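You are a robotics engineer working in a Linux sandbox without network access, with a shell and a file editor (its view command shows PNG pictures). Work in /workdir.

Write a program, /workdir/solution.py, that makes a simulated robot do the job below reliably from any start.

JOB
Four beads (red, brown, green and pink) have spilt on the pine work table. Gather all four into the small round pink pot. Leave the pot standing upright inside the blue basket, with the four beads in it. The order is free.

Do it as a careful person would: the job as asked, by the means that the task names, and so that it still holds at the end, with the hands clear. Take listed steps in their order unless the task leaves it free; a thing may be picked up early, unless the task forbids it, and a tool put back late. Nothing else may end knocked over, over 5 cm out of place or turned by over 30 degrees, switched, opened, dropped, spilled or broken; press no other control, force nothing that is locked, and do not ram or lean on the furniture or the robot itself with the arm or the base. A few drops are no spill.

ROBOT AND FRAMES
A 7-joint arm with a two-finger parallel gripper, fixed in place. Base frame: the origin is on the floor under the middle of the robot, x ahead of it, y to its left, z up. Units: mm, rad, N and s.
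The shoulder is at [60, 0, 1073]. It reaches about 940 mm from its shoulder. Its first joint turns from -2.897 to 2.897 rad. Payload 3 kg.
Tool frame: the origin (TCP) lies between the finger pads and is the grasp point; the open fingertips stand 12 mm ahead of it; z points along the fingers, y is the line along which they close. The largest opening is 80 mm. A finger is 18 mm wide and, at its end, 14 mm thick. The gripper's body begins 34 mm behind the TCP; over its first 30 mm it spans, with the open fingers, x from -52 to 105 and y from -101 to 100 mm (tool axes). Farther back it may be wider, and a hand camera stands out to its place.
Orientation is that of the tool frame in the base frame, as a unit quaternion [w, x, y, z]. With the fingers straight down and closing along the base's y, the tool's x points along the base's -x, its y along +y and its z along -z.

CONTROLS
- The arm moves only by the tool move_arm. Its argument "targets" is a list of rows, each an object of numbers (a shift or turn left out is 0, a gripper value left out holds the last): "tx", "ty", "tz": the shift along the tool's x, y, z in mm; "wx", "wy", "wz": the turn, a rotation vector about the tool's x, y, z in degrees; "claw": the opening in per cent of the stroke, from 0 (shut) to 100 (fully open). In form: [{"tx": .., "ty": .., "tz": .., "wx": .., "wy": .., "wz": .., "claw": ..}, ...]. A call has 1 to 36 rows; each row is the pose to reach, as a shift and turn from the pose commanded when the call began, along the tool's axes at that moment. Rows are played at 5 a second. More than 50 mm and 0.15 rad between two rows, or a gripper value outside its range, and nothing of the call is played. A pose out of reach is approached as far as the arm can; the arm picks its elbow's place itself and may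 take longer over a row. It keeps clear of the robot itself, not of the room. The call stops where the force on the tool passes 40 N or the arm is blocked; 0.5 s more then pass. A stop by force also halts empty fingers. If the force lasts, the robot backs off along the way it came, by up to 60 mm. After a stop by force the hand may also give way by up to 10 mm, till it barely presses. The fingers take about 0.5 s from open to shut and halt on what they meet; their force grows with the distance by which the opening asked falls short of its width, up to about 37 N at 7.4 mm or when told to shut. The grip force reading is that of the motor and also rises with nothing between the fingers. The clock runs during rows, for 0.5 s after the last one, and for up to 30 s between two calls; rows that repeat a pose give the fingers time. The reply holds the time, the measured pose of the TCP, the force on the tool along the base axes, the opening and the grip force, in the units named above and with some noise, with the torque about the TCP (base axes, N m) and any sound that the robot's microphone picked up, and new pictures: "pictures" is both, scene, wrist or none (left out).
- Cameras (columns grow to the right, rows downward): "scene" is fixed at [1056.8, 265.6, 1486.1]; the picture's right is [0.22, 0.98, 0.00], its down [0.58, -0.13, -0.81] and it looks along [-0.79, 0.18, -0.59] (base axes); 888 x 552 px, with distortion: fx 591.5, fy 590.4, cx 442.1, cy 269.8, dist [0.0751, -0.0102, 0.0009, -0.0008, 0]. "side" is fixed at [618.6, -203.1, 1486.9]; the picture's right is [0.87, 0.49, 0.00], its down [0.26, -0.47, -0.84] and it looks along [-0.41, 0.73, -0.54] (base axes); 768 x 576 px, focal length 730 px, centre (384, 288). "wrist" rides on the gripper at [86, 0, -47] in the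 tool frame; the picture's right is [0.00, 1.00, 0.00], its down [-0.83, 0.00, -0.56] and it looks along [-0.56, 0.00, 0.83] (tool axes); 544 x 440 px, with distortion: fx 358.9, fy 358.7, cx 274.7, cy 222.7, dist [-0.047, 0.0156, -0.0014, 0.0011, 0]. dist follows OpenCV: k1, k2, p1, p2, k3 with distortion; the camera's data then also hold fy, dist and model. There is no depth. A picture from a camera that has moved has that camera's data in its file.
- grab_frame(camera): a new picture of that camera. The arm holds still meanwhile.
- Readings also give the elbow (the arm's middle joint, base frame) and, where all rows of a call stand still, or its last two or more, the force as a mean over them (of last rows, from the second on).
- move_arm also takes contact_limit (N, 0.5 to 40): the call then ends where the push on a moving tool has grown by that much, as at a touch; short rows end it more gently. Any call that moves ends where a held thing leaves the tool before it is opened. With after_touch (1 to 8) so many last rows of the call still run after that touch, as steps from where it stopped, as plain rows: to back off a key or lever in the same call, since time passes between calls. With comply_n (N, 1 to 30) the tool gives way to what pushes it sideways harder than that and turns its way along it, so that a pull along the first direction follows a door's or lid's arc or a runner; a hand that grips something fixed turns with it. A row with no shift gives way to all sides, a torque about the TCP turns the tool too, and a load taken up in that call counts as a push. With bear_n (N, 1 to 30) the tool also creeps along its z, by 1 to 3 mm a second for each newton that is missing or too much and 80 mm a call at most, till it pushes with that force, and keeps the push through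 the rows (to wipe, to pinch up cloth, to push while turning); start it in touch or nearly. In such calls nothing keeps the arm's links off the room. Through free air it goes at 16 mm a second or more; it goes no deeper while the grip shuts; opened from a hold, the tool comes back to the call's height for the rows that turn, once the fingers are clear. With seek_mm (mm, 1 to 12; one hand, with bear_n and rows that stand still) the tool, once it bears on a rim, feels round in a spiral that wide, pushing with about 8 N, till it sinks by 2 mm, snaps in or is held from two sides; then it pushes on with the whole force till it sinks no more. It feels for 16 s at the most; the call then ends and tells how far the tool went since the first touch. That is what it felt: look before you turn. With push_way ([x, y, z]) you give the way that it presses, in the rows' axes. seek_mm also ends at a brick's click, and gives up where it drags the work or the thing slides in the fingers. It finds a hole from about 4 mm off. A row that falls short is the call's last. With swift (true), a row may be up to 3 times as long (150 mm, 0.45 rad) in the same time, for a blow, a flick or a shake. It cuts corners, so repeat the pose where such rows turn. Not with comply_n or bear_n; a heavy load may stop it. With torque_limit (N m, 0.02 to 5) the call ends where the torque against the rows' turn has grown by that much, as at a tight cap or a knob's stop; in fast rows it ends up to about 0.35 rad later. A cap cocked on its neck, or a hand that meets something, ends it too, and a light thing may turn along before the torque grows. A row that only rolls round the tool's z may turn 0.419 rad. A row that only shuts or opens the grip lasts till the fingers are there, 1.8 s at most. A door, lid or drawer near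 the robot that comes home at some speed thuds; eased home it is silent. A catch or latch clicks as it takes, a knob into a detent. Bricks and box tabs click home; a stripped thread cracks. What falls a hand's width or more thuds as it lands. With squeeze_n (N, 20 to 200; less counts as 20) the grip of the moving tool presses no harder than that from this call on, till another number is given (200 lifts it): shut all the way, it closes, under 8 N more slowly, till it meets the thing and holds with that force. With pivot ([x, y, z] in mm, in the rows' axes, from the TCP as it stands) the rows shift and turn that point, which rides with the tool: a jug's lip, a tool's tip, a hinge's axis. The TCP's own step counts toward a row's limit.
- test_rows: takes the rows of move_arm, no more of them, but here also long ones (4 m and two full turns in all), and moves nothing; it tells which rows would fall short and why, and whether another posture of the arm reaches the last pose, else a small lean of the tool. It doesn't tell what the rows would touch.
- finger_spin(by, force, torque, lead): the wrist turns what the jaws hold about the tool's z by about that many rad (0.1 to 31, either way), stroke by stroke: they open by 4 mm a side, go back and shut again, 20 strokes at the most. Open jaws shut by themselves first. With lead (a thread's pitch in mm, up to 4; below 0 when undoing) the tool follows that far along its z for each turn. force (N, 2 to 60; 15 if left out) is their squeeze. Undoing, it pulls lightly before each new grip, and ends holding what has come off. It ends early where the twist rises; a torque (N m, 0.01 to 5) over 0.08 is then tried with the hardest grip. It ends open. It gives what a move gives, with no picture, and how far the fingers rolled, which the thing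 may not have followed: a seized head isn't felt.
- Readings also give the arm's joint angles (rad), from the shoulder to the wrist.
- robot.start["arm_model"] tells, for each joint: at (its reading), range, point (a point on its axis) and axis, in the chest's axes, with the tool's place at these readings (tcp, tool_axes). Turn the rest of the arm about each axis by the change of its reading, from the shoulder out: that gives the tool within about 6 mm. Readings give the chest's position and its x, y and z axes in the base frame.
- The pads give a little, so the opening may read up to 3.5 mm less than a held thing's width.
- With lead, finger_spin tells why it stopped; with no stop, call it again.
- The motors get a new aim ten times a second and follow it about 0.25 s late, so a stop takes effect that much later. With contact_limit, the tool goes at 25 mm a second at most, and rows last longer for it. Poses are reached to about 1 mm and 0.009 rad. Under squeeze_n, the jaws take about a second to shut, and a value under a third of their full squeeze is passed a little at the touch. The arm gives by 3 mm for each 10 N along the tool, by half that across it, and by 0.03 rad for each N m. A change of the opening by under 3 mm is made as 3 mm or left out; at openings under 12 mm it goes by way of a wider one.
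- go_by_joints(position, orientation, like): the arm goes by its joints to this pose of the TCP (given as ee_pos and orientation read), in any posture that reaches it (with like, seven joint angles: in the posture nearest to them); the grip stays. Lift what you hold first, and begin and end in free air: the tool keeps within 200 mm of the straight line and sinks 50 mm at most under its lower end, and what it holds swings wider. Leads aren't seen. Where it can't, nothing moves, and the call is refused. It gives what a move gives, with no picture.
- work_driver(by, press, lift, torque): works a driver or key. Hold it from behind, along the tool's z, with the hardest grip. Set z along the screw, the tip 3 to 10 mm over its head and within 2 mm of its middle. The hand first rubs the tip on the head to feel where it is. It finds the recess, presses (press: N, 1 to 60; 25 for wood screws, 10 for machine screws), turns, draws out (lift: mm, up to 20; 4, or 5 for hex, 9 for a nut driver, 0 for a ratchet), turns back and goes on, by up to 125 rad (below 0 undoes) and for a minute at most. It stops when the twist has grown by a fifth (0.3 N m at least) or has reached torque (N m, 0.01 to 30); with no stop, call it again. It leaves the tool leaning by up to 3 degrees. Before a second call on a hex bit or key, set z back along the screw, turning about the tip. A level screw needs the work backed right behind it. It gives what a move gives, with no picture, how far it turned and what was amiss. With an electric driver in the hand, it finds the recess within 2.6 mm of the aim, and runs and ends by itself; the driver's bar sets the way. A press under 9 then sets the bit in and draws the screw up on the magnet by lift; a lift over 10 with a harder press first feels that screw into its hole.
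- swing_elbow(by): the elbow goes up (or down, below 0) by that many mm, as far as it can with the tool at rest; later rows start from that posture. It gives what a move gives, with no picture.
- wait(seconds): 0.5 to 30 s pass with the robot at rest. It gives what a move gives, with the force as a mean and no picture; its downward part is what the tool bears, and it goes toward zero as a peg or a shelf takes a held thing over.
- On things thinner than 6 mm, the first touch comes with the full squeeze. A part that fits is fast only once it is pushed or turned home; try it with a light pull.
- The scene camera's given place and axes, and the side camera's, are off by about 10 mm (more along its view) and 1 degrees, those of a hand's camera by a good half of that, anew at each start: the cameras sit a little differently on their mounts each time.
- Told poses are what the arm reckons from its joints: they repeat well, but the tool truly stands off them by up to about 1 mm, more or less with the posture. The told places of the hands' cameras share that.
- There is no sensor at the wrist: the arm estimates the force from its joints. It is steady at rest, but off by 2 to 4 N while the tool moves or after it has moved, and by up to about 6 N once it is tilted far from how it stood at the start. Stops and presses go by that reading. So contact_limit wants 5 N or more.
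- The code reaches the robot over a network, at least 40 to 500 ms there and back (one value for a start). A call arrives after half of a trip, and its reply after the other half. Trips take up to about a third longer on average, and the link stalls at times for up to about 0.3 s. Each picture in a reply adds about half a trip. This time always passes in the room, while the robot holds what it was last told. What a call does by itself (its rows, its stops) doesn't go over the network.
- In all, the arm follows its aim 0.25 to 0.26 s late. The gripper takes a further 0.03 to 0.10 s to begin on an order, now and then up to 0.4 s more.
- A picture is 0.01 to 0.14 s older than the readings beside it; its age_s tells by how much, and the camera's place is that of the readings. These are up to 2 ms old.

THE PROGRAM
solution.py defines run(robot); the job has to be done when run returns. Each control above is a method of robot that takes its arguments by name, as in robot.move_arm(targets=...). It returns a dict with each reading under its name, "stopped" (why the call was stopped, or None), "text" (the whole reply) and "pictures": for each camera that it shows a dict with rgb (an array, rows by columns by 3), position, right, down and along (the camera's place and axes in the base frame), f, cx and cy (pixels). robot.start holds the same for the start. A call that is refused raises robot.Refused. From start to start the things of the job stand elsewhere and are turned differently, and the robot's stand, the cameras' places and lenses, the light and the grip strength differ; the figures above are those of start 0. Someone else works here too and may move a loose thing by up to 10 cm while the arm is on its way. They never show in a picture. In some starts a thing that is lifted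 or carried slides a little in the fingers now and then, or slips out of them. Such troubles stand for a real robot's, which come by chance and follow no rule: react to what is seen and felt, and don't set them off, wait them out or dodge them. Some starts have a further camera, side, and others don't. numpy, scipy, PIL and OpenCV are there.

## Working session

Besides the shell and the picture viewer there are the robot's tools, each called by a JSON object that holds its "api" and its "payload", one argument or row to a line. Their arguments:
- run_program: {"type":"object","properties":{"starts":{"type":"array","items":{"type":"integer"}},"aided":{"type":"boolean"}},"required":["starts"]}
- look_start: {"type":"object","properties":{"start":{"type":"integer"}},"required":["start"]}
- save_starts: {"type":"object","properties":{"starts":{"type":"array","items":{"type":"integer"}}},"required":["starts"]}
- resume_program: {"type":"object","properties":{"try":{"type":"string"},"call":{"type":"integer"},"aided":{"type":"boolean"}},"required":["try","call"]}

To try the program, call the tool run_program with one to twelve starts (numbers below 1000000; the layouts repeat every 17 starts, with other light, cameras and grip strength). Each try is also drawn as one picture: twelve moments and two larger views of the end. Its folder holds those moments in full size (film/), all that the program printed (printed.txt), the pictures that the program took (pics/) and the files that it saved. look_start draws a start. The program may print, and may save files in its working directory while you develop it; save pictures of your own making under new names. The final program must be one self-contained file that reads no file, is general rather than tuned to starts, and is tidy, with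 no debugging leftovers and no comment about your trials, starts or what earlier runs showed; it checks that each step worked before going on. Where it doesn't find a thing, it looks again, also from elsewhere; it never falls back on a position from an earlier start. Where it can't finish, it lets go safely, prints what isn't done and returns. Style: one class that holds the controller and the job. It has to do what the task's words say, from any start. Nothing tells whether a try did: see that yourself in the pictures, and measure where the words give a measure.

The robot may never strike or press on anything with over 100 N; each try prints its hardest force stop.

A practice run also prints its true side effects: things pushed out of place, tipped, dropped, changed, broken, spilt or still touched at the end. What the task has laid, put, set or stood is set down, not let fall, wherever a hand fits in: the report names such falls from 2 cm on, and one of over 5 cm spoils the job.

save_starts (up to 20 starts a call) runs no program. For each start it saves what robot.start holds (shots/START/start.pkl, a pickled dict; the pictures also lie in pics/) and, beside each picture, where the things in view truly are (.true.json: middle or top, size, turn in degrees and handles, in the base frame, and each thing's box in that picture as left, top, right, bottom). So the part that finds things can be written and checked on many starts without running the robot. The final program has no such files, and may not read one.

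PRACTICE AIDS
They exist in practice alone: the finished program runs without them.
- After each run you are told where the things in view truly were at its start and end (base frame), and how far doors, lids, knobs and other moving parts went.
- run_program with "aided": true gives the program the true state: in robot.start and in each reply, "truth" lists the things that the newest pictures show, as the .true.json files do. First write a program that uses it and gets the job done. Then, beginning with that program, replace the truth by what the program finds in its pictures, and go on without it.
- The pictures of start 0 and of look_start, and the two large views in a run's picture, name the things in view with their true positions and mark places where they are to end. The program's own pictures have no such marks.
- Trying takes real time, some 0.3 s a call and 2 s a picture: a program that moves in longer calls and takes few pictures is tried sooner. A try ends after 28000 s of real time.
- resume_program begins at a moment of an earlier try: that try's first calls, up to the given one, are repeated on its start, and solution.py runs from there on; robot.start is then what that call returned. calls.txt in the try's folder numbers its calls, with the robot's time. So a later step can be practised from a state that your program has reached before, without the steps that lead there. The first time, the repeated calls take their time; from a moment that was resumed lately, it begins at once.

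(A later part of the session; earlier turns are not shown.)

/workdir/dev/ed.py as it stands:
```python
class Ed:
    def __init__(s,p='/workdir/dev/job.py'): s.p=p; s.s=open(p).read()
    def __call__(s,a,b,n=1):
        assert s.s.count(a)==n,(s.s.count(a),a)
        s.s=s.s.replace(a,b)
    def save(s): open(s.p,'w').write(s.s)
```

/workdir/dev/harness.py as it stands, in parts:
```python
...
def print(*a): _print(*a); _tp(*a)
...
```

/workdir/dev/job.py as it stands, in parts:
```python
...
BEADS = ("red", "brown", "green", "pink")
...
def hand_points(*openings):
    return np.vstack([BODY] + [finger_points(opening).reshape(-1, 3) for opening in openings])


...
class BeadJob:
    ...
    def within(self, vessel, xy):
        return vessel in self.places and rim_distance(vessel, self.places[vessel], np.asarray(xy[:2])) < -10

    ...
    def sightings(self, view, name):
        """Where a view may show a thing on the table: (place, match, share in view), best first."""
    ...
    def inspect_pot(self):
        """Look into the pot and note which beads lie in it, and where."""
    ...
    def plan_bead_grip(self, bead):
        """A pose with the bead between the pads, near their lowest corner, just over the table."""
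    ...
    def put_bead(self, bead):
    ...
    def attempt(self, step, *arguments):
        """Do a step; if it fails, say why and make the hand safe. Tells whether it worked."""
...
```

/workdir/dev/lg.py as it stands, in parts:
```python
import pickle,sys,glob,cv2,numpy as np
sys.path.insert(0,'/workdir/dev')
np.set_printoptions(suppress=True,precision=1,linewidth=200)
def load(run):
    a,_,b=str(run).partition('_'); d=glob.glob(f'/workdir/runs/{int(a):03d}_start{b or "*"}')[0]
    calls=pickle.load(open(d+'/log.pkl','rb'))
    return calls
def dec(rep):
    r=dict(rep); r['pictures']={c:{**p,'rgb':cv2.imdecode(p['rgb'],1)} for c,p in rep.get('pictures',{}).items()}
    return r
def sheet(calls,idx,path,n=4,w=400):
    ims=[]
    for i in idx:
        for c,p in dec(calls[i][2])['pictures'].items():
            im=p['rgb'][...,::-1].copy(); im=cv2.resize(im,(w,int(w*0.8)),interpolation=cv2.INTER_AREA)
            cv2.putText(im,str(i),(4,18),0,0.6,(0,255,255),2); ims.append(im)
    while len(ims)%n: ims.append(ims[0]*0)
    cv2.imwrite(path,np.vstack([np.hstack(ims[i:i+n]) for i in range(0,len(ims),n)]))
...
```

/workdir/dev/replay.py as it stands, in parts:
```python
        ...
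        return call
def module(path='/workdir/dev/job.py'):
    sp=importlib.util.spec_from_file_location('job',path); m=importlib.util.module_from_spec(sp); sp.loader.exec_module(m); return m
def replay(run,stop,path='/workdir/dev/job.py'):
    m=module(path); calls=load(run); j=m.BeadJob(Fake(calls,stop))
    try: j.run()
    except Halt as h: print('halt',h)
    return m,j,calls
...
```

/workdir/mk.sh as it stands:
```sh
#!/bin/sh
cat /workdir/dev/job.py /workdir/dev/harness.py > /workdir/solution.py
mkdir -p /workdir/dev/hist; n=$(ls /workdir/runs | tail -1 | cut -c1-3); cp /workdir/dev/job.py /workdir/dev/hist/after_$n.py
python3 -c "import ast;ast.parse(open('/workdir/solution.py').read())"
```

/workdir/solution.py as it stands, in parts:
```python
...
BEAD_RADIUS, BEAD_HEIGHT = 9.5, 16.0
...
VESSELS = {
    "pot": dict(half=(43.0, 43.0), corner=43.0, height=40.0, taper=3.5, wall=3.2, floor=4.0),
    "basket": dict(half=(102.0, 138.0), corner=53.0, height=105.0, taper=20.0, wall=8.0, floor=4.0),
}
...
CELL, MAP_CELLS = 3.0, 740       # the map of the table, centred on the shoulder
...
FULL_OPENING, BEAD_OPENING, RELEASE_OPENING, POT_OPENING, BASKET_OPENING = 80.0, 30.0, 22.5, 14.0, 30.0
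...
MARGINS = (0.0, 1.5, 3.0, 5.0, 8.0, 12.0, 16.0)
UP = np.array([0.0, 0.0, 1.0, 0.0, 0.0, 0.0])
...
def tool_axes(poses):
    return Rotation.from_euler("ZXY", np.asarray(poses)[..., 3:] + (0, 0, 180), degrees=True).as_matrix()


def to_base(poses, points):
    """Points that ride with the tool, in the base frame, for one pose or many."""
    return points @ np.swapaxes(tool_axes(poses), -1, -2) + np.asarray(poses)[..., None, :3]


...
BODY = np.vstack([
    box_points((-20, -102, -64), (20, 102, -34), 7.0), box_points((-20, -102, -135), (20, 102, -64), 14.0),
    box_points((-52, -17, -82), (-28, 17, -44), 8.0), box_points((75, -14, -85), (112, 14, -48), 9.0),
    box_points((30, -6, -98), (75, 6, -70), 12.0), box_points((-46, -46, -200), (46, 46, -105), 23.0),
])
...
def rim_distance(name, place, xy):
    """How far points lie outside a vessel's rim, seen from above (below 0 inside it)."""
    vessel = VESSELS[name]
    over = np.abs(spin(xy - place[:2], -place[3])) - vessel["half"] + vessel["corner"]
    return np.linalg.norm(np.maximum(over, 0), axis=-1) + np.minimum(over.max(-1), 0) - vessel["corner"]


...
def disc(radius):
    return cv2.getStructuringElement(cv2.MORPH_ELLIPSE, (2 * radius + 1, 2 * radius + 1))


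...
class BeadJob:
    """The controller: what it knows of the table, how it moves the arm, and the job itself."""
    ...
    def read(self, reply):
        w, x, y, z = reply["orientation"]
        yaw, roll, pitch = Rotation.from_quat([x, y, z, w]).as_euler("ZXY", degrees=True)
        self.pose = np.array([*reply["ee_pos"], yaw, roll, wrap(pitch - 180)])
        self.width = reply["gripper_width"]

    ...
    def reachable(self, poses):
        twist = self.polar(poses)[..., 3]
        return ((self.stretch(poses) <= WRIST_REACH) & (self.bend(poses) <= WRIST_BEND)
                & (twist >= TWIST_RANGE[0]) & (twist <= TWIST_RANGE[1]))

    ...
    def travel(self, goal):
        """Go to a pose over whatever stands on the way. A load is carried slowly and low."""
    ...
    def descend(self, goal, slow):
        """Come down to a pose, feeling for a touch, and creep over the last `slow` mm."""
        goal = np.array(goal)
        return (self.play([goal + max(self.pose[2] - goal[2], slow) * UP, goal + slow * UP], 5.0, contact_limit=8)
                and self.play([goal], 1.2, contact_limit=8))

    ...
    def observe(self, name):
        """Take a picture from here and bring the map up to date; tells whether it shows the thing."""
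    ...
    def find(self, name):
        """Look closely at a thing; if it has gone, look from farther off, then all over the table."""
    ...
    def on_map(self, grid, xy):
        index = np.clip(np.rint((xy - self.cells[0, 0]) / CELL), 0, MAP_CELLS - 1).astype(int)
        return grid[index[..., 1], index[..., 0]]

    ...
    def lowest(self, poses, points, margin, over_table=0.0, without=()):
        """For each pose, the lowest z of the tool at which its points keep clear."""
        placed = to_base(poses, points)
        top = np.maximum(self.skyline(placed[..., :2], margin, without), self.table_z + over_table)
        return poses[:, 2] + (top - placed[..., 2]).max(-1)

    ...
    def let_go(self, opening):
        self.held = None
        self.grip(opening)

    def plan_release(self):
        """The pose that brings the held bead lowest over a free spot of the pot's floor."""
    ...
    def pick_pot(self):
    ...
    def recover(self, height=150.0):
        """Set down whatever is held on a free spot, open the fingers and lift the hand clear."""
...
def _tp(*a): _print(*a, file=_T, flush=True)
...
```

```bash
cd /workdir; python3 - <<'E'
import sys; sys.path.insert(0,'dev')
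from lg import *
calls=load('13_51')
sheet(calls,[104,108,113,117,122,126],'pics/sheet.png',n=3,w=544)
E
```

```text
(no output)
```

View /workdir/pics/sheet.png

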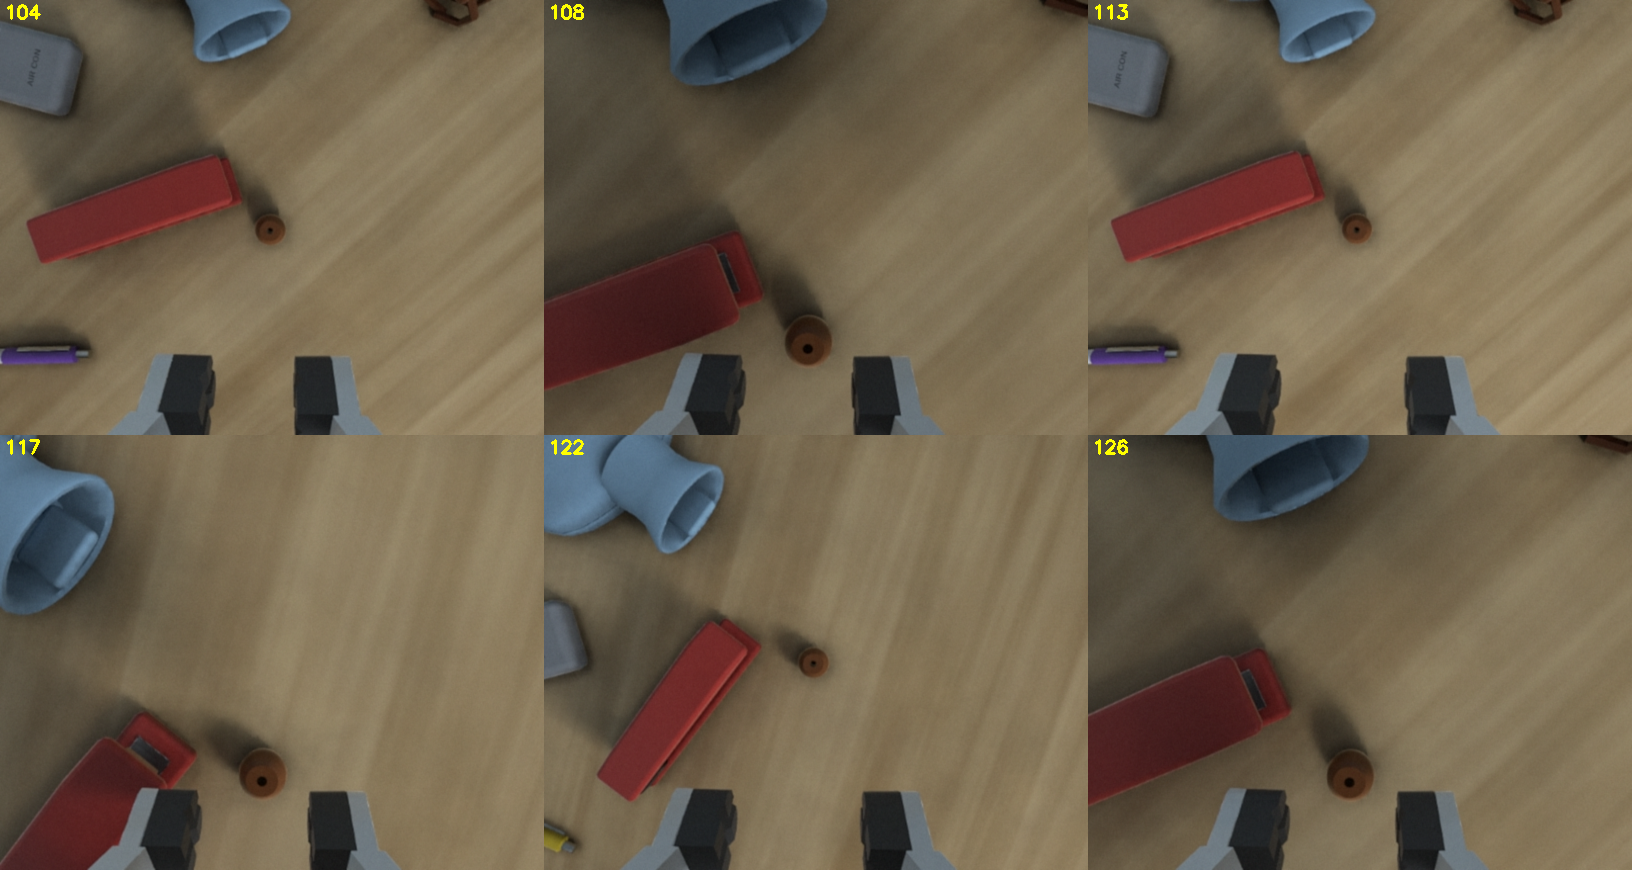

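```bash
cd /workdir; cat > dev/t1.py <<'E'
import sys; sys.path.insert(0,'/workdir/dev')
from replay import *
m,j,calls=replay('13_51',104,'/workdir/dev/job.py')
j.observe=None
def choose(poses,scores):
    room=j.room(poses,m.hand_points(m.BEAD_OPENING,19),('brown',))
    for k in np.argsort(-scores)[:12]: print(poses[k],room[k].round(1),scores[k].round(1))
    print(len(poses)); return 0
j.choose=choose
j.plan_bead_grip('brown')
E
python3 dev/t1.py; python3 dev/lg.py 13_58 108 142
```

```text
Setback: the hand met something on its way down to the brown bead.
halt stop
[652.1 627.1 776.6 225.    0.   32. ] -9.7 -13.5
[651.2 626.2 776.6 225.    0.   42. ] -9.3 -14.3
[652.1 627.2 776.6 195.    0.   32. ] -15.9 -19.7
[652.1 627.1 776.6 210.    0.   32. ] -16.6 -20.4
[650.9 626.8 776.6 195.    0.   42. ] -16.1 -21.1
[651.  626.5 776.6 210.    0.   42. ] -17.8 -22.9
6
108 move_arm 5 {'contact_limit': 8} 238.3 [519.4 307.9 774.3] [-149.7    0.1   -0.1] w 29.9 gf 0.1 F [-0.1  0.4  2.3] 
109 move_arm 3 {} 240.0 [518.8 307.5 774.4] [-149.8    0.2    0.3] w 17.1 gf 32.8 F [0.3 0.9 0.4] 
110 test_rows every row is in reach
111 move_arm 22 {} 245.8 [759.  435.8 820.7] [149.9   0.1  23.6] w 17.1 gf 33.3 F [0.1 0.3 0.6] 
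112 grab_frame taken
113 move_arm 11 {} 249.6 [717.1 457.8 900.9] [152.8   0.1  30.2] w 17.1 gf 33.6 F [-1.7  1.1  0.3] 
114 grab_frame taken
115 test_rows every row is in reach
116 move_arm 11 {} 254.0 [758.7 435.8 822.2] [150.1  -0.2  24. ] w 17.1 gf 33.4 F [-0.8  1.3 -0.9] 
117 grab_frame taken
118 move_arm 11 {} 257.7 [716.9 457.7 900.6] [152.8   0.   29.9] w 17.1 gf 33.1 F [-1.4  1.  -0.6] 
119 grab_frame taken
120 test_rows every row is in reach
121 move_arm 11 {} 262.2 [758.3 435.5 821.9] [149.9   0.   23.9] w 17.1 gf 33.0 F [-0.6  3.1 -1. ] 
122 grab_frame taken
123 move_arm 11 {} 265.9 [715.8 458.  901.1] [152.5  -0.2  30.1] w 17.1 gf 33.0 F [-1.   1.6 -1. ] 
124 grab_frame taken
125 test_rows every row is in reach
126 move_arm 11 {} 270.3 [758.4 435.9 822.5] [150.2   0.   24.1] w 17.1 gf 33.1 F [-1.8  2.2 -1.7] 
127 grab_frame taken
128 move_arm 11 {} 274.0 [718.1 457.4 900.9] [152.5   0.2  29.8] w 17.1 gf 33.0 F [-0.7  1.1  0.7] 
129 grab_frame taken
130 test_rows every row is in reach
131 move_arm 11 {} 278.4 [757.9 436.4 821.9] [150.1  -0.2  24.1] w 17.1 gf 33.1 F [-2.1  0.5 -0.2] 
132 grab_frame taken
133 move_arm 11 {} 282.1 [717.5 457.4 900.4] [152.6   0.2  29.9] w 17.1 gf 33.2 F [-0.8  1.8 -0.4] 
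134 grab_frame taken
135 test_rows every row is in reach
136 move_arm 11 {} 286.5 [758.5 436.  822. ] [149.9  -0.2  24.2] w 17.1 gf 33.4 F [-1.5  1.9 -0.8] 
137 grab_frame taken
138 move_arm 11 {} 290.2 [717.  457.3 901.3] [152.7   0.1  29.9] w 17.1 gf 33.0 F [-0.6  2.1 -0.2] 
139 grab_frame taken
140 test_rows every row is in reach
141 move_arm 24 {} 298.0 [519.2 367.4 789.4] [-149.7    0.3    0.4] w 16.8 gf 32.2 F [ 1.2  1.6 -1.5] 
142 move_arm 3 {'contact_limit': 8} 299.4 [519.2 367.4 789.3] [-149.7    0.3    0.4] w 16.8 gf 32.7 F [ 1.2  1.7 -1.5] 
```

View /workdir/pics/sheet.png

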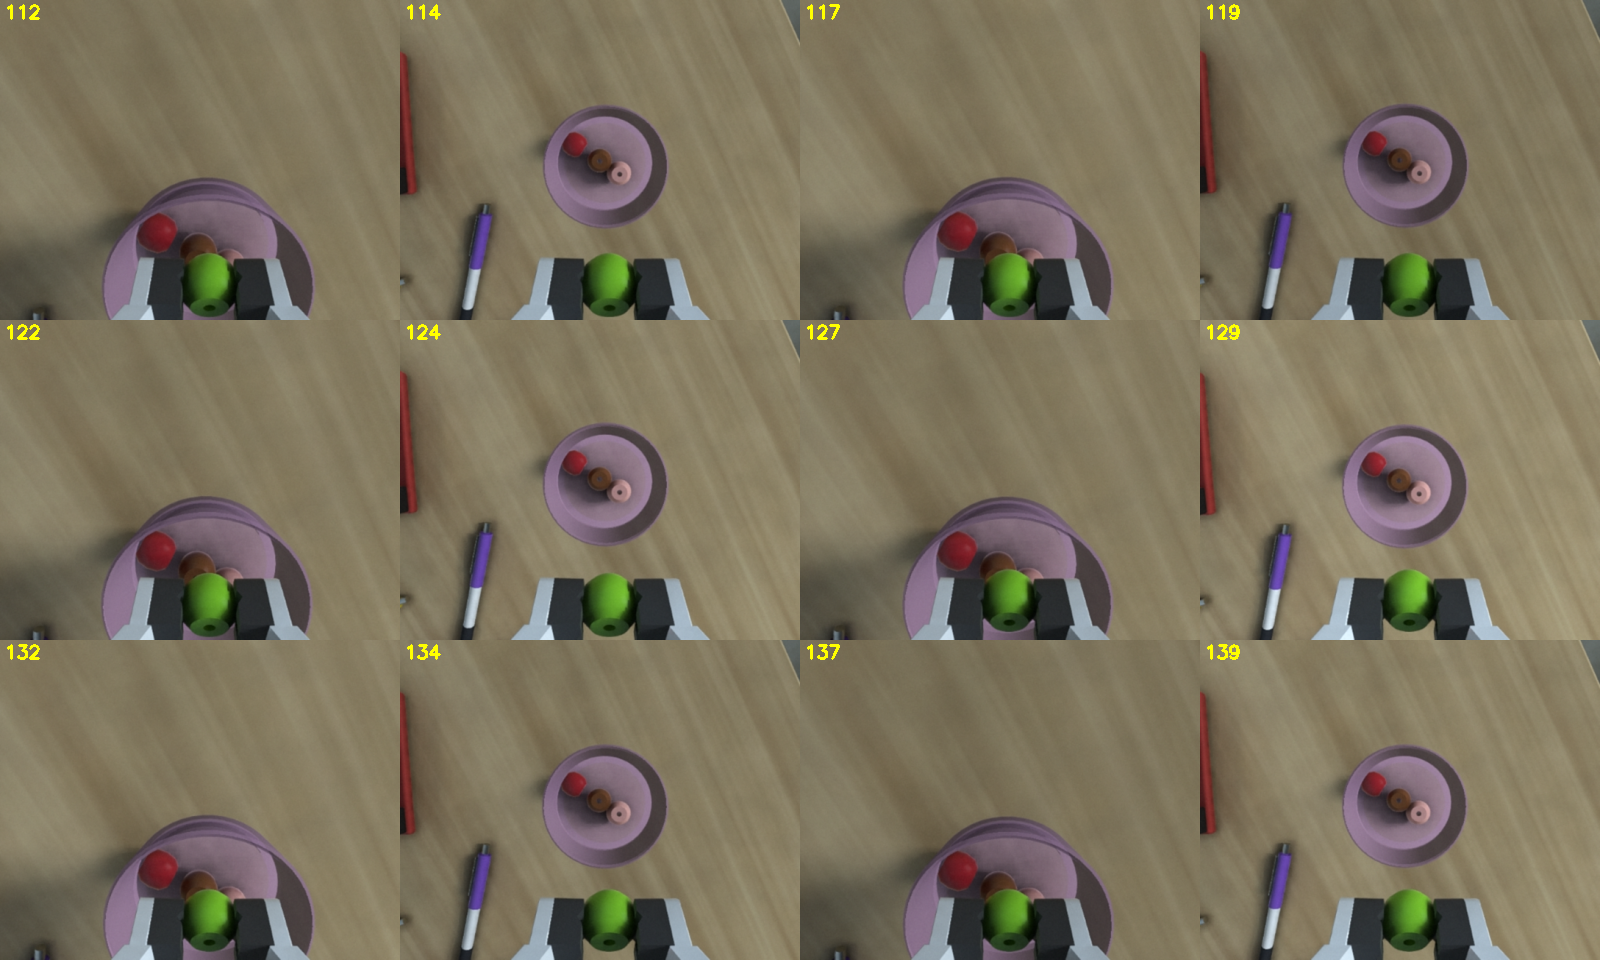

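```bash
cd /workdir; python3 - <<'E'
import sys; sys.path.insert(0,'dev')
import pickle,glob
print([ (s, 'side' in pickle.load(open(f'shots/{s}/start.pkl','rb'))['pictures']) for s in range(34)])
from lg import *
print([(d[5:], 'side' in pickle.load(open(d+'/log.pkl','rb'))[0][2]['pictures']) for d in sorted(glob.glob('runs/01[23]*')) if glob.glob(d+'/log.pkl')])
from replay import *
m,j,calls=replay('13_58',112)
print(j.sightings(j.view,'pot'))
E
grep -h "Setback" runs/01[23]*/trace.txt | sort | uniq -c; ls runs
```

```text
[(0, True), (1, True), (2, True), (3, True), (4, True), (5, True), (6, True), (7, True), (8, True), (9, True), (10, True), (11, True), (12, True), (13, True), (14, True), (15, True), (16, True), (17, True), (18, True), (19, True), (20, True), (21, True), (22, True), (23, True), (24, True), (25, True), (26, True), (27, True), (28, True), (29, True), (30, True), (31, True), (32, True), (33, True)]
[('012_start35', True), ('012_start36', True), ('012_start37', True), ('012_start39', True), ('012_start40', True), ('012_start41', True), ('012_start42', True), ('012_start43', True), ('012_start44', True), ('012_start45', True), ('013_start40', True), ('013_start45', True), ('013_start46', True), ('013_start47', True), ('013_start48', True), ('013_start49', True), ('013_start51', True), ('013_start55', True), ('013_start58', True), ('013_start67', True)]
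Setback: the fingers missed the green bead.
halt stop
[(array([747.5, 441.5, 760.3,   0. ]), np.float64(0.9839292330492775), np.float64(0.3466786989226984))]
      1 Setback: the basket is nowhere to be seen.
      1 Setback: the brown bead is not under the hand.
      2 Setback: the fingers missed the green bead.
      1 Setback: the green bead is not under the hand.
      2 Setback: the green bead would not go down into the pot.
      3 Setback: the hand met something on its way down to the brown bead.
      1 Setback: the pink bead is not under the hand.
      1 Setback: the pink bead slipped out of the fingers.
      1 Setback: the pink bead would not go down into the pot.
      1 Setback: the pot is nowhere to be seen.
003_start0
004_start12
005_start13
006_start34
007_start34
007_start38
007_start50
008_start50
009_start50
010_start50
011_start50
012_start35
012_start36
012_start37
012_start39
012_start40
012_start41
012_start42
012_start43
012_start44
012_start45
013_start40
013_start45
013_start46
013_start47
013_start48
013_start49
013_start51
013_start55
013_start58
013_start67
```

```bash
cd /workdir; python3 - <<'E'
import sys; sys.path.insert(0,'dev')
from ed import Ed
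rep=Ed()
rep("MARGINS = (0.0, 1.5, 3.0, 5.0, 8.0, 12.0, 16.0)","MARGINS = (-6.0, -3.0, 0.0, 1.5, 3.0, 5.0, 8.0, 12.0, 16.0)")
rep("""            heights = cv2.dilate(cv2.morphologyEx(heights, cv2.MORPH_OPEN, disc(1)), disc(round(margin / CELL)))
""","""            grow = cv2.dilate if margin > 0 else cv2.erode
            heights = grow(cv2.morphologyEx(heights, cv2.MORPH_OPEN, disc(1)), disc(round(abs(margin) / CELL)))
""")
rep('''        """The widest margin that each pose keeps; below 0, a measure of how deep it collides."""
        room = np.minimum(poses[:, 2] - self.lowest(poses, points, 0.0, without=without), 0) / 5
''','''        """The widest margin that each pose keeps; below 0, a measure of how far it collides."""
        room = MARGINS[0] + np.minimum(poses[:, 2] - self.lowest(poses, points, MARGINS[0], without=without), 0) / 5
''')
rep("(0.85, 0.4 if sought else 0.8)","(0.85, 0.25 if sought else 0.8)")
rep('''        """A pose with the bead between the pads, near their lowest corner, just over the table."""
        place, poses = self.places[bead], []
        for yaw, pitch in product(range(0, 360, 15), (-25, -12, 0, 12, 22, 32, 42)):
            pose = np.array([0, 0, 0, yaw, 0, pitch], float)
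            aside = np.interp(pitch, (-42, -25, 0, 25, 42), (5, 4.5, 0, -4.5, -5))
            sin, cos = np.sin(np.radians(abs(pitch))), np.cos(np.radians(pitch))
            depth = (BEAD_HEIGHT / 2 - 2.0 - (9 - abs(aside)) * sin) / cos
            pose[:3] = place[:3] + (0, 0, BEAD_HEIGHT / 2) - tool_axes(pose) @ (aside, 0, 12 - depth)
            poses.append(pose)
        poses = np.array(poses)
        poses = poses[self.reachable(poses) & (to_base(poses, BODY)[..., 2].min(1) > self.table_z + 10)]
        if len(poses) == 0:
            raise RuntimeError(f"the {bead} bead is out of reach")
        room = self.room(poses, hand_points(BEAD_OPENING, 2 * BEAD_RADIUS), (bead,))
        fingers = to_base(poses, np.array([[0, 30.0, 0], [0, -30.0, 0]]))[..., :2]
        over_edge = np.clip(15 - self.on_map(self.edge_room, fingers).min(1), 0, 40)
        return poses[self.choose(poses, np.minimum(room, 12) - 0.12 * np.abs(poses[:, 5]) - 0.08 * over_edge)]
''','''        """A pose with the bead between the pads, near their lowest corner, just over the table.

        Where room is short, the hand stands off centre, so that one finger comes down closer to the bead.
        """
        options = np.array(list(product(range(0, 360, 10), (-25, -12, 0, 12, 22, 32, 42), (0, -4.5, 4.5))))
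        yaw, pitch, off_centre = options.T
        aside = np.interp(pitch, (-42, -25, 0, 25, 42), (5, 4.5, 0, -4.5, -5))
        sin, cos = np.sin(np.radians(np.abs(pitch))), np.cos(np.radians(pitch))
        depth = (BEAD_HEIGHT / 2 - 2.0 - (9 - np.abs(aside)) * sin) / cos
        poses = np.zeros((len(options), 6))
        poses[:, 3], poses[:, 5] = yaw, pitch
        between_pads = np.column_stack([aside, off_centre, 12 - depth])[:, None]
        poses[:, :3] = self.places[bead][:3] + (0, 0, BEAD_HEIGHT / 2) - to_base(poses, between_pads)[:, 0]
        usable = self.reachable(poses) & (to_base(poses, BODY)[..., 2].min(1) > self.table_z + 10)
        if not usable.any():
            raise RuntimeError(f"the {bead} bead is out of reach")
        poses, awkward = poses[usable], (0.12 * np.abs(pitch) + 0.5 * np.abs(off_centre))[usable]
        room = self.room(poses, hand_points(BEAD_OPENING, 2 * BEAD_RADIUS), (bead,))
        fingers = to_base(poses, np.array([[0, 30.0, 0], [0, -30.0, 0]]))[..., :2]
        over_edge = np.clip(15 - self.on_map(self.edge_room, fingers).min(1), 0, 40)
        return poses[self.choose(poses, np.interp(room, (-30, 3, 12), (-60, 6, 10)) - awkward - 0.08 * over_edge)]
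''')
rep('''            above = pose.copy()
            above[2] = self.lowest(pose[None], np.vstack([BODY, self.load]), 40.0)[0] - 33
            self.travel(above)
            if not self.observe("pot"):
                self.find("pot")
                continue
''','''            over_rim = planned[2] - self.table_z + VESSELS["pot"]["height"] + 7.0
            above = pose.copy()
            above[2] = self.lowest(pose[None], np.vstack([hand_points(self.width), self.load]), 7.0, over_rim)[0]
            self.travel(above)
            if not self.observe("pot"):
                self.find("pot")
                self.travel(above)
''')
rep.save()
E
cat > dev/t1.py <<'E'
import sys,time; sys.path.insert(0,'/workdir/dev')
from replay import *
m,j,calls=replay('13_51',104,'/workdir/runs/013_start51/solution.py'.replace('runs/013_start51/solution.py','dev/hist/after_012.py'))
m2=module(); j.__class__=m2.BeadJob; j.skylines.clear()
def choose(poses,scores):
    room=j.room(poses,m2.hand_points(m2.BEAD_OPENING,19),('brown',))
    for k in np.argsort(-scores)[:8]: print(poses[k],room[k].round(1),scores[k].round(1))
    print(len(poses)); return 0
j.choose=choose
t=time.time(); j.plan_bead_grip('brown'); print(time.time()-t)
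j.places['brown']=np.array([400,400,j.table_z,0]);t=time.time(); j.plan_bead_grip('brown'); print(time.time()-t)
E
ls dev/hist; python3 dev/t1.py
```

```text
after_006.py
after_011.py
after_012.py
Setback: the hand met something on its way down to the brown bead.
halt stop
[651.3 626.1 776.6 230.    0.   42. ] -3.0 -11.0
[654.7 623.3 776.6 230.    0.   42. ] -3.0 -13.3
[652.1 627.1 776.6 230.    0.   32. ] -6.0 -15.8
[651.1 626.3 776.6 220.    0.   42. ] -6.2 -17.4
[648.7 630.  776.6 230.    0.   32. ] -6.0 -18.1
[655.6 624.2 776.6 230.    0.   32. ] -6.0 -18.1
[655.  623.7 776.6 220.    0.   32. ] -6.5 -19.2
[647.8 629.  776.6 230.    0.   42. ] -6.0 -19.3
28
0.07409501075744629
[400.  400.  773.7   0.    0.    0. ] 16.0 10.0
[400.  400.  773.7 350.    0.    0. ] 16.0 10.0
[400.  400.  773.7  20.    0.    0. ] 16.0 10.0
[400.  400.  773.7  40.    0.    0. ] 16.0 10.0
[400.  400.  773.7 310.    0.    0. ] 16.0 10.0
[400.  400.  773.7 150.    0.    0. ] 16.0 10.0
[400.  400.  773.7 140.    0.    0. ] 16.0 10.0
[400.  400.  773.7 320.    0.    0. ] 16.0 10.0
596
7.468414545059204
```

```bash
cd /workdir; python3 - <<'E'
import sys; sys.path.insert(0,'dev')
from ed import Ed
rep=Ed()
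rep('''        room = MARGINS[0] + np.minimum(poses[:, 2] - self.lowest(poses, points, MARGINS[0], without=without), 0) / 5
        for last, margin in zip(MARGINS, MARGINS[1:]):
            left = np.flatnonzero(room == last)
            if len(left):
                room[left[self.lowest(poses[left], points, margin, without=without) <= poses[left, 2]]] = margin
        return room
''','''        room, left = np.zeros(len(poses)), np.arange(len(poses))
        for margin in reversed(MARGINS):
            depth = self.lowest(poses[left], points, margin, without=without) - poses[left, 2]
            room[left] = margin - np.maximum(depth, 0) / 5
            left = left[depth > 0]
            if len(left) == 0:
                break
        return room
''')
rep('''        self.potted = set()
''','''        self.handled = set()             # the things that have been in the hand
        self.potted = set()              # the beads that lie in the pot
''')
rep('''        self.basket_home = None
        self.held''','''        self.basket_home = None          # where the basket stood before it was drawn nearer
        self.held''')
rep('''        self.held, self.taken_at = name, self.pose
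''','''        self.held, self.taken_at = name, self.pose
        self.handled.add(name)
''')
rep('''        for bead in BEADS:
            for place, match, _ in self.sightings(inside, bead):
''','''        for bead in BEADS:
            if bead in self.places and bead not in self.handled and not self.within("pot", self.places[bead]):
                continue
            for place, match, _ in self.sightings(inside, bead):
''')
rep('''            if self.basket_home is None:
                self.basket_home = self.places["basket"]
''','''            if "basket" not in self.handled:
                self.basket_home = self.places["basket"]
''')
rep('''        if self.basket_home is None:
            return True
''','''        if "basket" not in self.handled:
            return True
''')
rep('''            self.put_bead(bead)
        self.inspect_pot()
''','''            self.put_bead(bead)
''')
rep('''                self.attempt(self.gather, bead)
''','''                self.attempt(self.gather, bead)
                if bead in self.handled or bead not in self.places or self.within("pot", self.places[bead]):
                    self.attempt(self.inspect_pot)
''')
rep.save()
E
python3 dev/t1.py | tail -12; grep -n "places\[" dev/job.py
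```

```text
28
0.3807799816131592
[400.  400.  773.7   0.    0.    0. ] 16.0 10.0
[400.  400.  773.7 350.    0.    0. ] 16.0 10.0
[400.  400.  773.7  20.    0.    0. ] 16.0 10.0
[400.  400.  773.7  40.    0.    0. ] 16.0 10.0
[400.  400.  773.7 310.    0.    0. ] 16.0 10.0
[400.  400.  773.7 150.    0.    0. ] 16.0 10.0
[400.  400.  773.7 140.    0.    0. ] 16.0 10.0
[400.  400.  773.7 320.    0.    0. ] 16.0 10.0
596
0.9150919914245605
271:                self.places[name] = np.array([*self.pose[:2], self.table_z, self.places[name][3]])
427:        return vessel in self.places and rim_distance(vessel, self.places[vessel], np.asarray(xy[:2])) < -10
509:            shift = place - self.places["pot"]
512:                self.places[bead] = self.places[bead] + shift
513:        self.places[name] = place
537:                self.aim(self.places[name], distance)
549:        self.aim(self.places[name], distance)
558:            self.aim(self.places["pot"], 250.0, (twist - 70 if twist > -100 else twist + 70,), 22.0)
566:        pot = self.places["pot"]
574:            if bead in self.places and bead not in self.handled and not self.within("pot", self.places[bead]):
652:        middle = np.mean([place[:2] for place in self.places.values()] + [self.places["pot"][:2]] * 3, 0)
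666:            self.places["basket"] = max(baskets, key=lambda seen: seen[1] * seen[2])[0]
760:        poses[:, :3] = self.places[bead][:3] + (0, 0, BEAD_HEIGHT / 2) - to_base(poses, between_pads)[:, 0]
772:        if self.within("pot", self.places[bead]):
775:            planned, pose = self.places[bead], self.plan_bead_grip(bead)
781:            shift = self.places[bead][:2] - planned[:2]
801:        self.load = (shape_points(name, self.places[name]) - self.pose[:3]) @ tool_axes(self.pose)
809:        pot, bead = self.places["pot"], self.load
822:        others = np.array([self.places[other][:2] - pot[:2] for other in self.potted] or [(99.0, 99.0)])
830:            planned, pose = self.places["pot"], self.plan_release()
838:            shift = self.places["pot"][:2] - planned[:2]
845:                self.places[bead] = self.places["pot"]
898:        basket, pot = self.places["basket"], self.places["pot"]
924:        basket, grips = self.places["basket"], self.basket_grips()
941:        moved = [name for name in ("pot", *BEADS) if name in self.places and self.within("basket", self.places[name])]
943:            self.places[name] = self.places[name] + (*(goal - basket)[:2], 0, 0)
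944:        self.places["basket"] = goal
949:            planned = self.places["pot"]
964:            shift = self.places["pot"][:2] - planned[:2]
980:            outline = self.project(view, shape_points("basket", self.places["basket"]))
991:        fits, room = self.fits_in_basket(self.taken_at, self.places["pot"])
994:            poses = self.from_basket(fits, self.places["basket"])
1022:        if np.linalg.norm(place[:2] - self.places["basket"][:2]) > 1:
1024:                self.basket_home = self.places["basket"]
1036:        off = self.places["basket"] - self.basket_home
1080:        return "pot" in self.places and self.within("basket", self.places["pot"])
1094:                if bead in self.handled or bead not in self.places or self.within("pot", self.places[bead]):
```

```bash
cd /workdir; python3 - <<'E'
import sys; sys.path.insert(0,'dev')
from ed import Ed
rep=Ed()
rep('''        if name == "pot" and "pot" in self.places:
            shift = place - self.places["pot"]
            self.pot_shifted |= np.linalg.norm(shift[:2]) > 5
            for bead in self.potted:
                self.places[bead] = self.places[bead] + shift
''','''        if name == "pot":
            self.pot_shifted |= name not in self.places or np.linalg.norm(place[:2] - self.places[name][:2]) > 5
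''')
rep('''                reach = 30.0 if name in self.potted and self.pot_shifted else BEAD_RADIUS + margin
                near = np.linalg.norm(xy - place[:2], axis=-1) < reach
''','''                near = np.linalg.norm(xy - place[:2], axis=-1) < BEAD_RADIUS + margin
''')
rep('''            if bead in self.places and bead not in self.handled and not self.within("pot", self.places[bead]):
                continue
''','''            untouched = bead in self.places and bead not in self.handled
            if bead == self.held or (untouched and not self.within("pot", self.places[bead])):
                continue
''')
rep('''        for _ in range(6):
            planned, pose = self.places["pot"], self.plan_release()
''','''        for _ in range(6):
            if self.pot_shifted:
                self.inspect_pot()
            planned, pose = self.places["pot"], self.plan_release()
''')
rep('''                self.find("pot")
                self.travel(above)
            shift = self.places["pot"][:2] - planned[:2]
            if np.linalg.norm(shift) > 5:
                continue
            pose[:2] += shift
''','''                self.inspect_pot()
            shift = self.places["pot"][:2] - planned[:2]
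            if np.linalg.norm(shift) > 5:
                continue
            if np.linalg.norm(self.pose[:3] - above[:3]) > 10:
                self.travel(above)
            pose[:2] += shift
''')
rep('''        for _ in range(3):
            planned = self.places["pot"]
''','''        for _ in range(3):
            self.inspect_pot()
            planned = self.places["pot"]
''')
rep('''        self.inspect_pot()
        self.pick_pot()
''','''        self.pick_pot()
''')
rep('''                if bead in self.handled or bead not in self.places or self.within("pot", self.places[bead]):
                    self.attempt(self.inspect_pot)
''','''                self.attempt(self.inspect_pot)
''')
rep('''        """Do a step; if it fails, say why and make the hand safe. Tells whether it worked."""
        for count, action in enumerate([lambda: step(*arguments)] + [self.recover] * 4):
            try:
                action()
                return count == 0
            except (RuntimeError, self.robot.Refused) as trouble:
                print(f"Setback: {trouble}.")
        if self.held:
            self.descend(self.pose + (self.table_z - to_base(self.pose, self.load)[:, 2].min()) * UP, 15.0)
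            self.places.pop(self.held)
            self.let_go(self.width + 5)
        return False
''','''        """Do a step; if it fails in any way, say why and make the hand safe. Tells whether it worked."""
        for count, action in enumerate([lambda: step(*arguments), *[self.recover] * 3, self.unload_here]):
            try:
                action()
                return count == 0
            except Exception as trouble:
                print(f"Setback: {trouble}.")
        return False
''')
rep('''    def attempt(self, step''','''    def unload_here(self):
        """The last resort: lower what is held straight down until it rests, and leave it there."""
        if self.held:
            self.descend(self.pose + (self.table_z - to_base(self.pose, self.load)[:, 2].min()) * UP, 15.0)
            self.places.pop(self.held, None)
            self.let_go(self.width + 5)
        self.recover()

    def attempt(self, step''')
rep.save()
E
cat > dev/sab.py <<'E'

# ---- sabotage (development only)
def _sabotage(kind):
    play = BeadJob.play; state = {'n': 0}
    def rows(self, poses, inner=BeadJob.rows):
        out = inner(self, poses)
        if state.get('armed'):
            k = state['armed'](self, poses)
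            if k is not None and k < len(out) - 3:
                state['armed'] = None
                out[k]['claw'] = 100 * (self.width + 12) / 80; out[k + 3]['claw'] = 0
                _tp('   SABOTAGE at', np.array(poses[k]))
        return out
    BeadJob.rows = rows
    def first(test):
        def f(self, poses):
            for k, p in enumerate(poses):
                if test(self, p): return k
        return f
    def centre(self, p): return to_base(np.array(p), self.load).mean(0)
    if kind == 'pot_high':
        state['armed'] = first(lambda s, p: s.held == 'pot' and p[2] > s.table_z + 110)
    if kind == 'pot_low':
        state['armed'] = first(lambda s, p: s.held == 'pot' and np.linalg.norm(p[:2] - s.taken_at[:2]) > 40)
    if kind == 'pot_basket':
        state['armed'] = first(lambda s, p: s.held == 'pot' and rim_distance('basket', s.places['basket'], centre(s, p)[:2]) < -50)
    if kind == 'bead':
        state['armed'] = first(lambda s, p: s.held in BEADS and rim_distance('pot', s.places['pot'], centre(s, p)[:2]) < 45)
_run = run
def run(robot):
    if NO_SIDE: robot.start['pictures'].pop('side')
    _sabotage(KIND); _run(robot)
E
./mk.sh; echo "KIND='pot_high'; NO_SIDE=True" >> solution.py; cat dev/sab.py >> solution.py; python3 -c "import ast;ast.parse(open('/workdir/solution.py').read())"
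```

```text
(no output)
```

{"api": "run_program", "payload": {
  "starts": [0,3,8,10]
}}

```text
start 0: the program ran to its end; ended at 391 s after 194 calls; force stops 0; side effects: none; picture: runs/014_start0/film.png
truly, at the start (base frame, mm): big bead middle [392.0, 363.0, 768.0], turned 20.0 degrees; bead pot middle [233.0, 494.0, 780.0], turned -36.0 degrees; big bead middle [631.0, 569.0, 768.0], turned 14.0 degrees; big bead middle [136.0, 509.0, 768.0], turned -140.0 degrees; big bead middle [188.0, 362.0, 768.0], turned -166.0 degrees
truly, at the end (base frame, mm): big bead middle [28.0, 894.0, 776.0], turned -41.0 degrees; bead pot middle [39.0, 908.0, 784.0], turned -95.0 degrees; big bead middle [60.0, 925.0, 777.0], turned -102.0 degrees; big bead middle [66.0, 905.0, 778.0], turned -144.0 degrees; big bead middle [28.0, 914.0, 777.0], turned -70.0 degrees; blue basket top [44.0, 870.0, 764.0], turned -1.0 degrees; plastic basket middle [44.0, 870.0, 812.0], turned -1.0 degrees; small cable plug middle [257.0, 1024.0, 763.0], turned 50.0 degrees; charging cable middle [258.0, 1017.0, 762.0]; large cable plug middle [297.0, 967.0, 763.0], turned -5.0 degrees; cleaning bowl middle [-320.0, 1002.0, 891.0], turned -90.0 degrees; card box middle [260.0, 680.0, 770.0], turned -52.0 degrees; bubble blower toy middle [381.0, 833.0, 776.0], turned 80.0 degrees; orange toy trigger middle [375.0, 813.0, 775.0], slid to -0.0 (shut 0.0, open 5.0)
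truly, parts that move: orange toy trigger slides from 0 (shut) to 5 (open) mm: -0 at the start, -0 to -0 on the way, -0 at the end; red stapler arm turns from 0 (shut) to 6 (open) degrees: -0 at the start, -0 to -0 on the way, -0 at the end; grey remote mode button slides from 0 (shut) to 2 (open) mm: -0 at the start, -0 to -0 on the way, -0 at the end; grey remote swing button slides from 0 (shut) to 2 (open) mm: -0 at the start, -0 to -0 on the way, -0 at the end; grey remote power button slides from 0 (shut) to 2 (open) mm: -0 at the start, -0 to -0 on the way, -0 at the end; grey remote timer button slides from 0 (shut) to 2 (open) mm: -0 at the start, -0 to -0 on the way, -0 at the end; grey remote fan button slides from 0 (shut) to 2 (open) mm: -0 at the start, -0 to -0 on the way, -0 at the end
Setback: the brown bead slipped out of the fingers.
Setback: the arm did not get to where it was sent.
Setback: the pot slipped out of the fingers.
Done: the pot stands in the basket with all four beads.

start 3: the program ran to its end; ended at 349 s after 160 calls; force stops 0; side effects: none; picture: runs/014_start3/film.png
truly, at the start (base frame, mm): big bead middle [725.0, 451.0, 768.0], turned -154.0 degrees; bead pot middle [626.0, 362.0, 780.0], turned 109.0 degrees; big bead middle [598.0, 474.0, 768.0], turned 112.0 degrees; big bead middle [64.0, 401.0, 768.0], turned 170.0 degrees; big bead middle [267.0, 576.0, 768.0], turned 2.0 degrees
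truly, at the end (base frame, mm): big bead middle [142.0, 787.0, 776.0], turned -155.0 degrees; bead pot middle [148.0, 813.0, 784.0], turned 102.0 degrees; big bead middle [157.0, 818.0, 776.0], turned -139.0 degrees; big bead middle [138.0, 805.0, 776.0], turned 38.0 degrees; big bead middle [132.0, 822.0, 776.0], turned -5.0 degrees; blue basket top [167.0, 779.0, 764.0], turned 25.0 degrees; plastic basket middle [167.0, 779.0, 812.0], turned 25.0 degrees; cleaning bowl middle [-170.0, 902.0, 891.0], turned -90.0 degrees; small cable plug middle [407.0, 924.0, 763.0], turned 50.0 degrees; charging cable middle [408.0, 917.0, 762.0]; large cable plug middle [447.0, 867.0, 763.0], turned -5.0 degrees; card box middle [410.0, 580.0, 770.0], turned -52.0 degrees
truly, parts that move: orange toy trigger slides from 0 (shut) to 5 (open) mm: -0 at the start, -0 to -0 on the way, -0 at the end; grey remote mode button slides from 0 (shut) to 2 (open) mm: -0 at the start, -0 to -0 on the way, -0 at the end; grey remote swing button slides from 0 (shut) to 2 (open) mm: -0 at the start, -0 to -0 on the way, -0 at the end; red stapler arm turns from 0 (shut) to 6 (open) degrees: -0 at the start, -0 to -0 on the way, -0 at the end; grey remote power button slides from 0 (shut) to 2 (open) mm: -0 at the start, -0 to -0 on the way, -0 at the end; grey remote timer button slides from 0 (shut) to 2 (open) mm: -0 at the start, -0 to -0 on the way, -0 at the end; grey remote fan button slides from 0 (shut) to 2 (open) mm: -0 at the start, -0 to -0 on the way, -0 at the end; blue pencil case lid turns from 0 (shut) to 170 (open) degrees: -0 at the start, -0 to -0 on the way, -0 at the end
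Setback: the arm did not get to where it was sent.
Setback: the pot slipped out of the fingers.
Done: the pot stands in the basket with all four beads.

start 8: the program ran to its end; ended at 332 s after 154 calls; force stops 0; side effects: none; picture: runs/014_start8/film.png
truly, at the start (base frame, mm): big bead middle [484.0, 615.0, 768.0], turned -2.0 degrees; bead pot middle [444.0, 413.0, 780.0], turned -56.0 degrees; big bead middle [640.0, 501.0, 768.0], turned 30.0 degrees; big bead middle [284.0, 564.0, 768.0], turned 7.0 degrees; big bead middle [292.0, 400.0, 768.0], turned -109.0 degrees
truly, at the end (base frame, mm): big bead middle [-20.0, 759.0, 777.0], turned 147.0 degrees; bead pot middle [-11.0, 780.0, 784.0], turned 64.0 degrees; big bead middle [-4.0, 802.0, 776.0], turned -61.0 degrees; big bead middle [-28.0, 785.0, 776.0], turned 46.0 degrees; big bead middle [-1.0, 777.0, 776.0], turned -55.0 degrees; blue basket top [31.0, 778.0, 764.0], turned 101.0 degrees; plastic basket middle [31.0, 778.0, 812.0], turned 101.0 degrees; card box middle [260.0, 680.0, 770.0], turned -52.0 degrees; cleaning bowl middle [-320.0, 1002.0, 891.0], turned -90.0 degrees; bubble blower toy middle [381.0, 833.0, 776.0], turned 80.0 degrees
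truly, parts that move: orange toy trigger slides from 0 (shut) to 5 (open) mm: -0 at the start, -0 to -0 on the way, -0 at the end; red stapler arm turns from 0 (shut) to 6 (open) degrees: -0 at the start, -0 to -0 on the way, -0 at the end; grey remote swing button slides from 0 (shut) to 2 (open) mm: -0 at the start, -0 to -0 on the way, -0 at the end; grey remote mode button slides from 0 (shut) to 2 (open) mm: -0 at the start, -0 to -0 on the way, -0 at the end; grey remote timer button slides from 0 (shut) to 2 (open) mm: -0 at the start, -0 to -0 on the way, -0 at the end; grey remote fan button slides from 0 (shut) to 2 (open) mm: -0 at the start, -0 to -0 on the way, -0 at the end; grey remote power button slides from 0 (shut) to 2 (open) mm: -0 at the start, -0 to -0 on the way, -0 at the end
Setback: the pot slipped out of the fingers.
Done: the pot stands in the basket with all four beads.

start 10: the program ran to its end; ended at 382 s after 164 calls; force stops 0; side effects: none; picture: runs/014_start10/film.png
truly, at the start (base frame, mm): big bead middle [626.0, 15.0, 768.0], turned -90.0 degrees; bead pot middle [548.0, -115.0, 780.0], turned 59.0 degrees; big bead middle [718.0, -67.0, 768.0], turned 178.0 degrees; big bead middle [432.0, 4.0, 768.0], turned -19.0 degrees; big bead middle [472.0, 194.0, 768.0], turned -159.0 degrees; blue basket top [665.0, 346.0, 764.0], turned 130.0 degrees; sponge middle [274.0, 726.0, 866.0]; plastic basket middle [665.0, 346.0, 812.0], turned 130.0 degrees; cleaning bowl middle [553.0, 723.0, 891.0], turned -135.0 degrees
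truly, at the end (base frame, mm): big bead middle [679.0, 370.0, 776.0], turned -78.0 degrees; bead pot middle [693.0, 380.0, 784.0], turned 116.0 degrees; big bead middle [701.0, 369.0, 776.0], turned -167.0 degrees; big bead middle [701.0, 389.0, 776.0], turned -176.0 degrees; big bead middle [680.0, 389.0, 776.0], turned 173.0 degrees; blue basket top [665.0, 346.0, 764.0], turned 130.0 degrees; plastic basket middle [665.0, 346.0, 812.0], turned 130.0 degrees; cleaning bowl middle [553.0, 723.0, 891.0], turned -135.0 degrees; card box middle [735.0, 85.0, 770.0], turned -97.0 degrees; small cable plug middle [976.0, 331.0, 763.0], turned 5.0 degrees; charging cable middle [973.0, 324.0, 762.0]; large cable plug middle [964.0, 261.0, 763.0], turned -50.0 degrees; bubble blower toy middle [929.0, 108.0, 776.0], turned 35.0 degrees
truly, parts that move: orange toy trigger slides from 0 (shut) to 5 (open) mm: -0 at the start, -0 to -0 on the way, -0 at the end; red stapler arm turns from 0 (shut) to 6 (open) degrees: -0 at the start, -0 to -0 on the way, -0 at the end; grey remote mode button slides from 0 (shut) to 2 (open) mm: -0 at the start, -0 to -0 on the way, -0 at the end; grey remote power button slides from 0 (shut) to 2 (open) mm: -0 at the start, -0 to -0 on the way, -0 at the end; grey remote swing button slides from 0 (shut) to 2 (open) mm: -0 at the start, -0 to -0 on the way, -0 at the end
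Setback: the brown bead slipped out of the fingers.
Setback: the pot slipped out of the fingers.
Done: the pot stands in the basket with all four beads.
```

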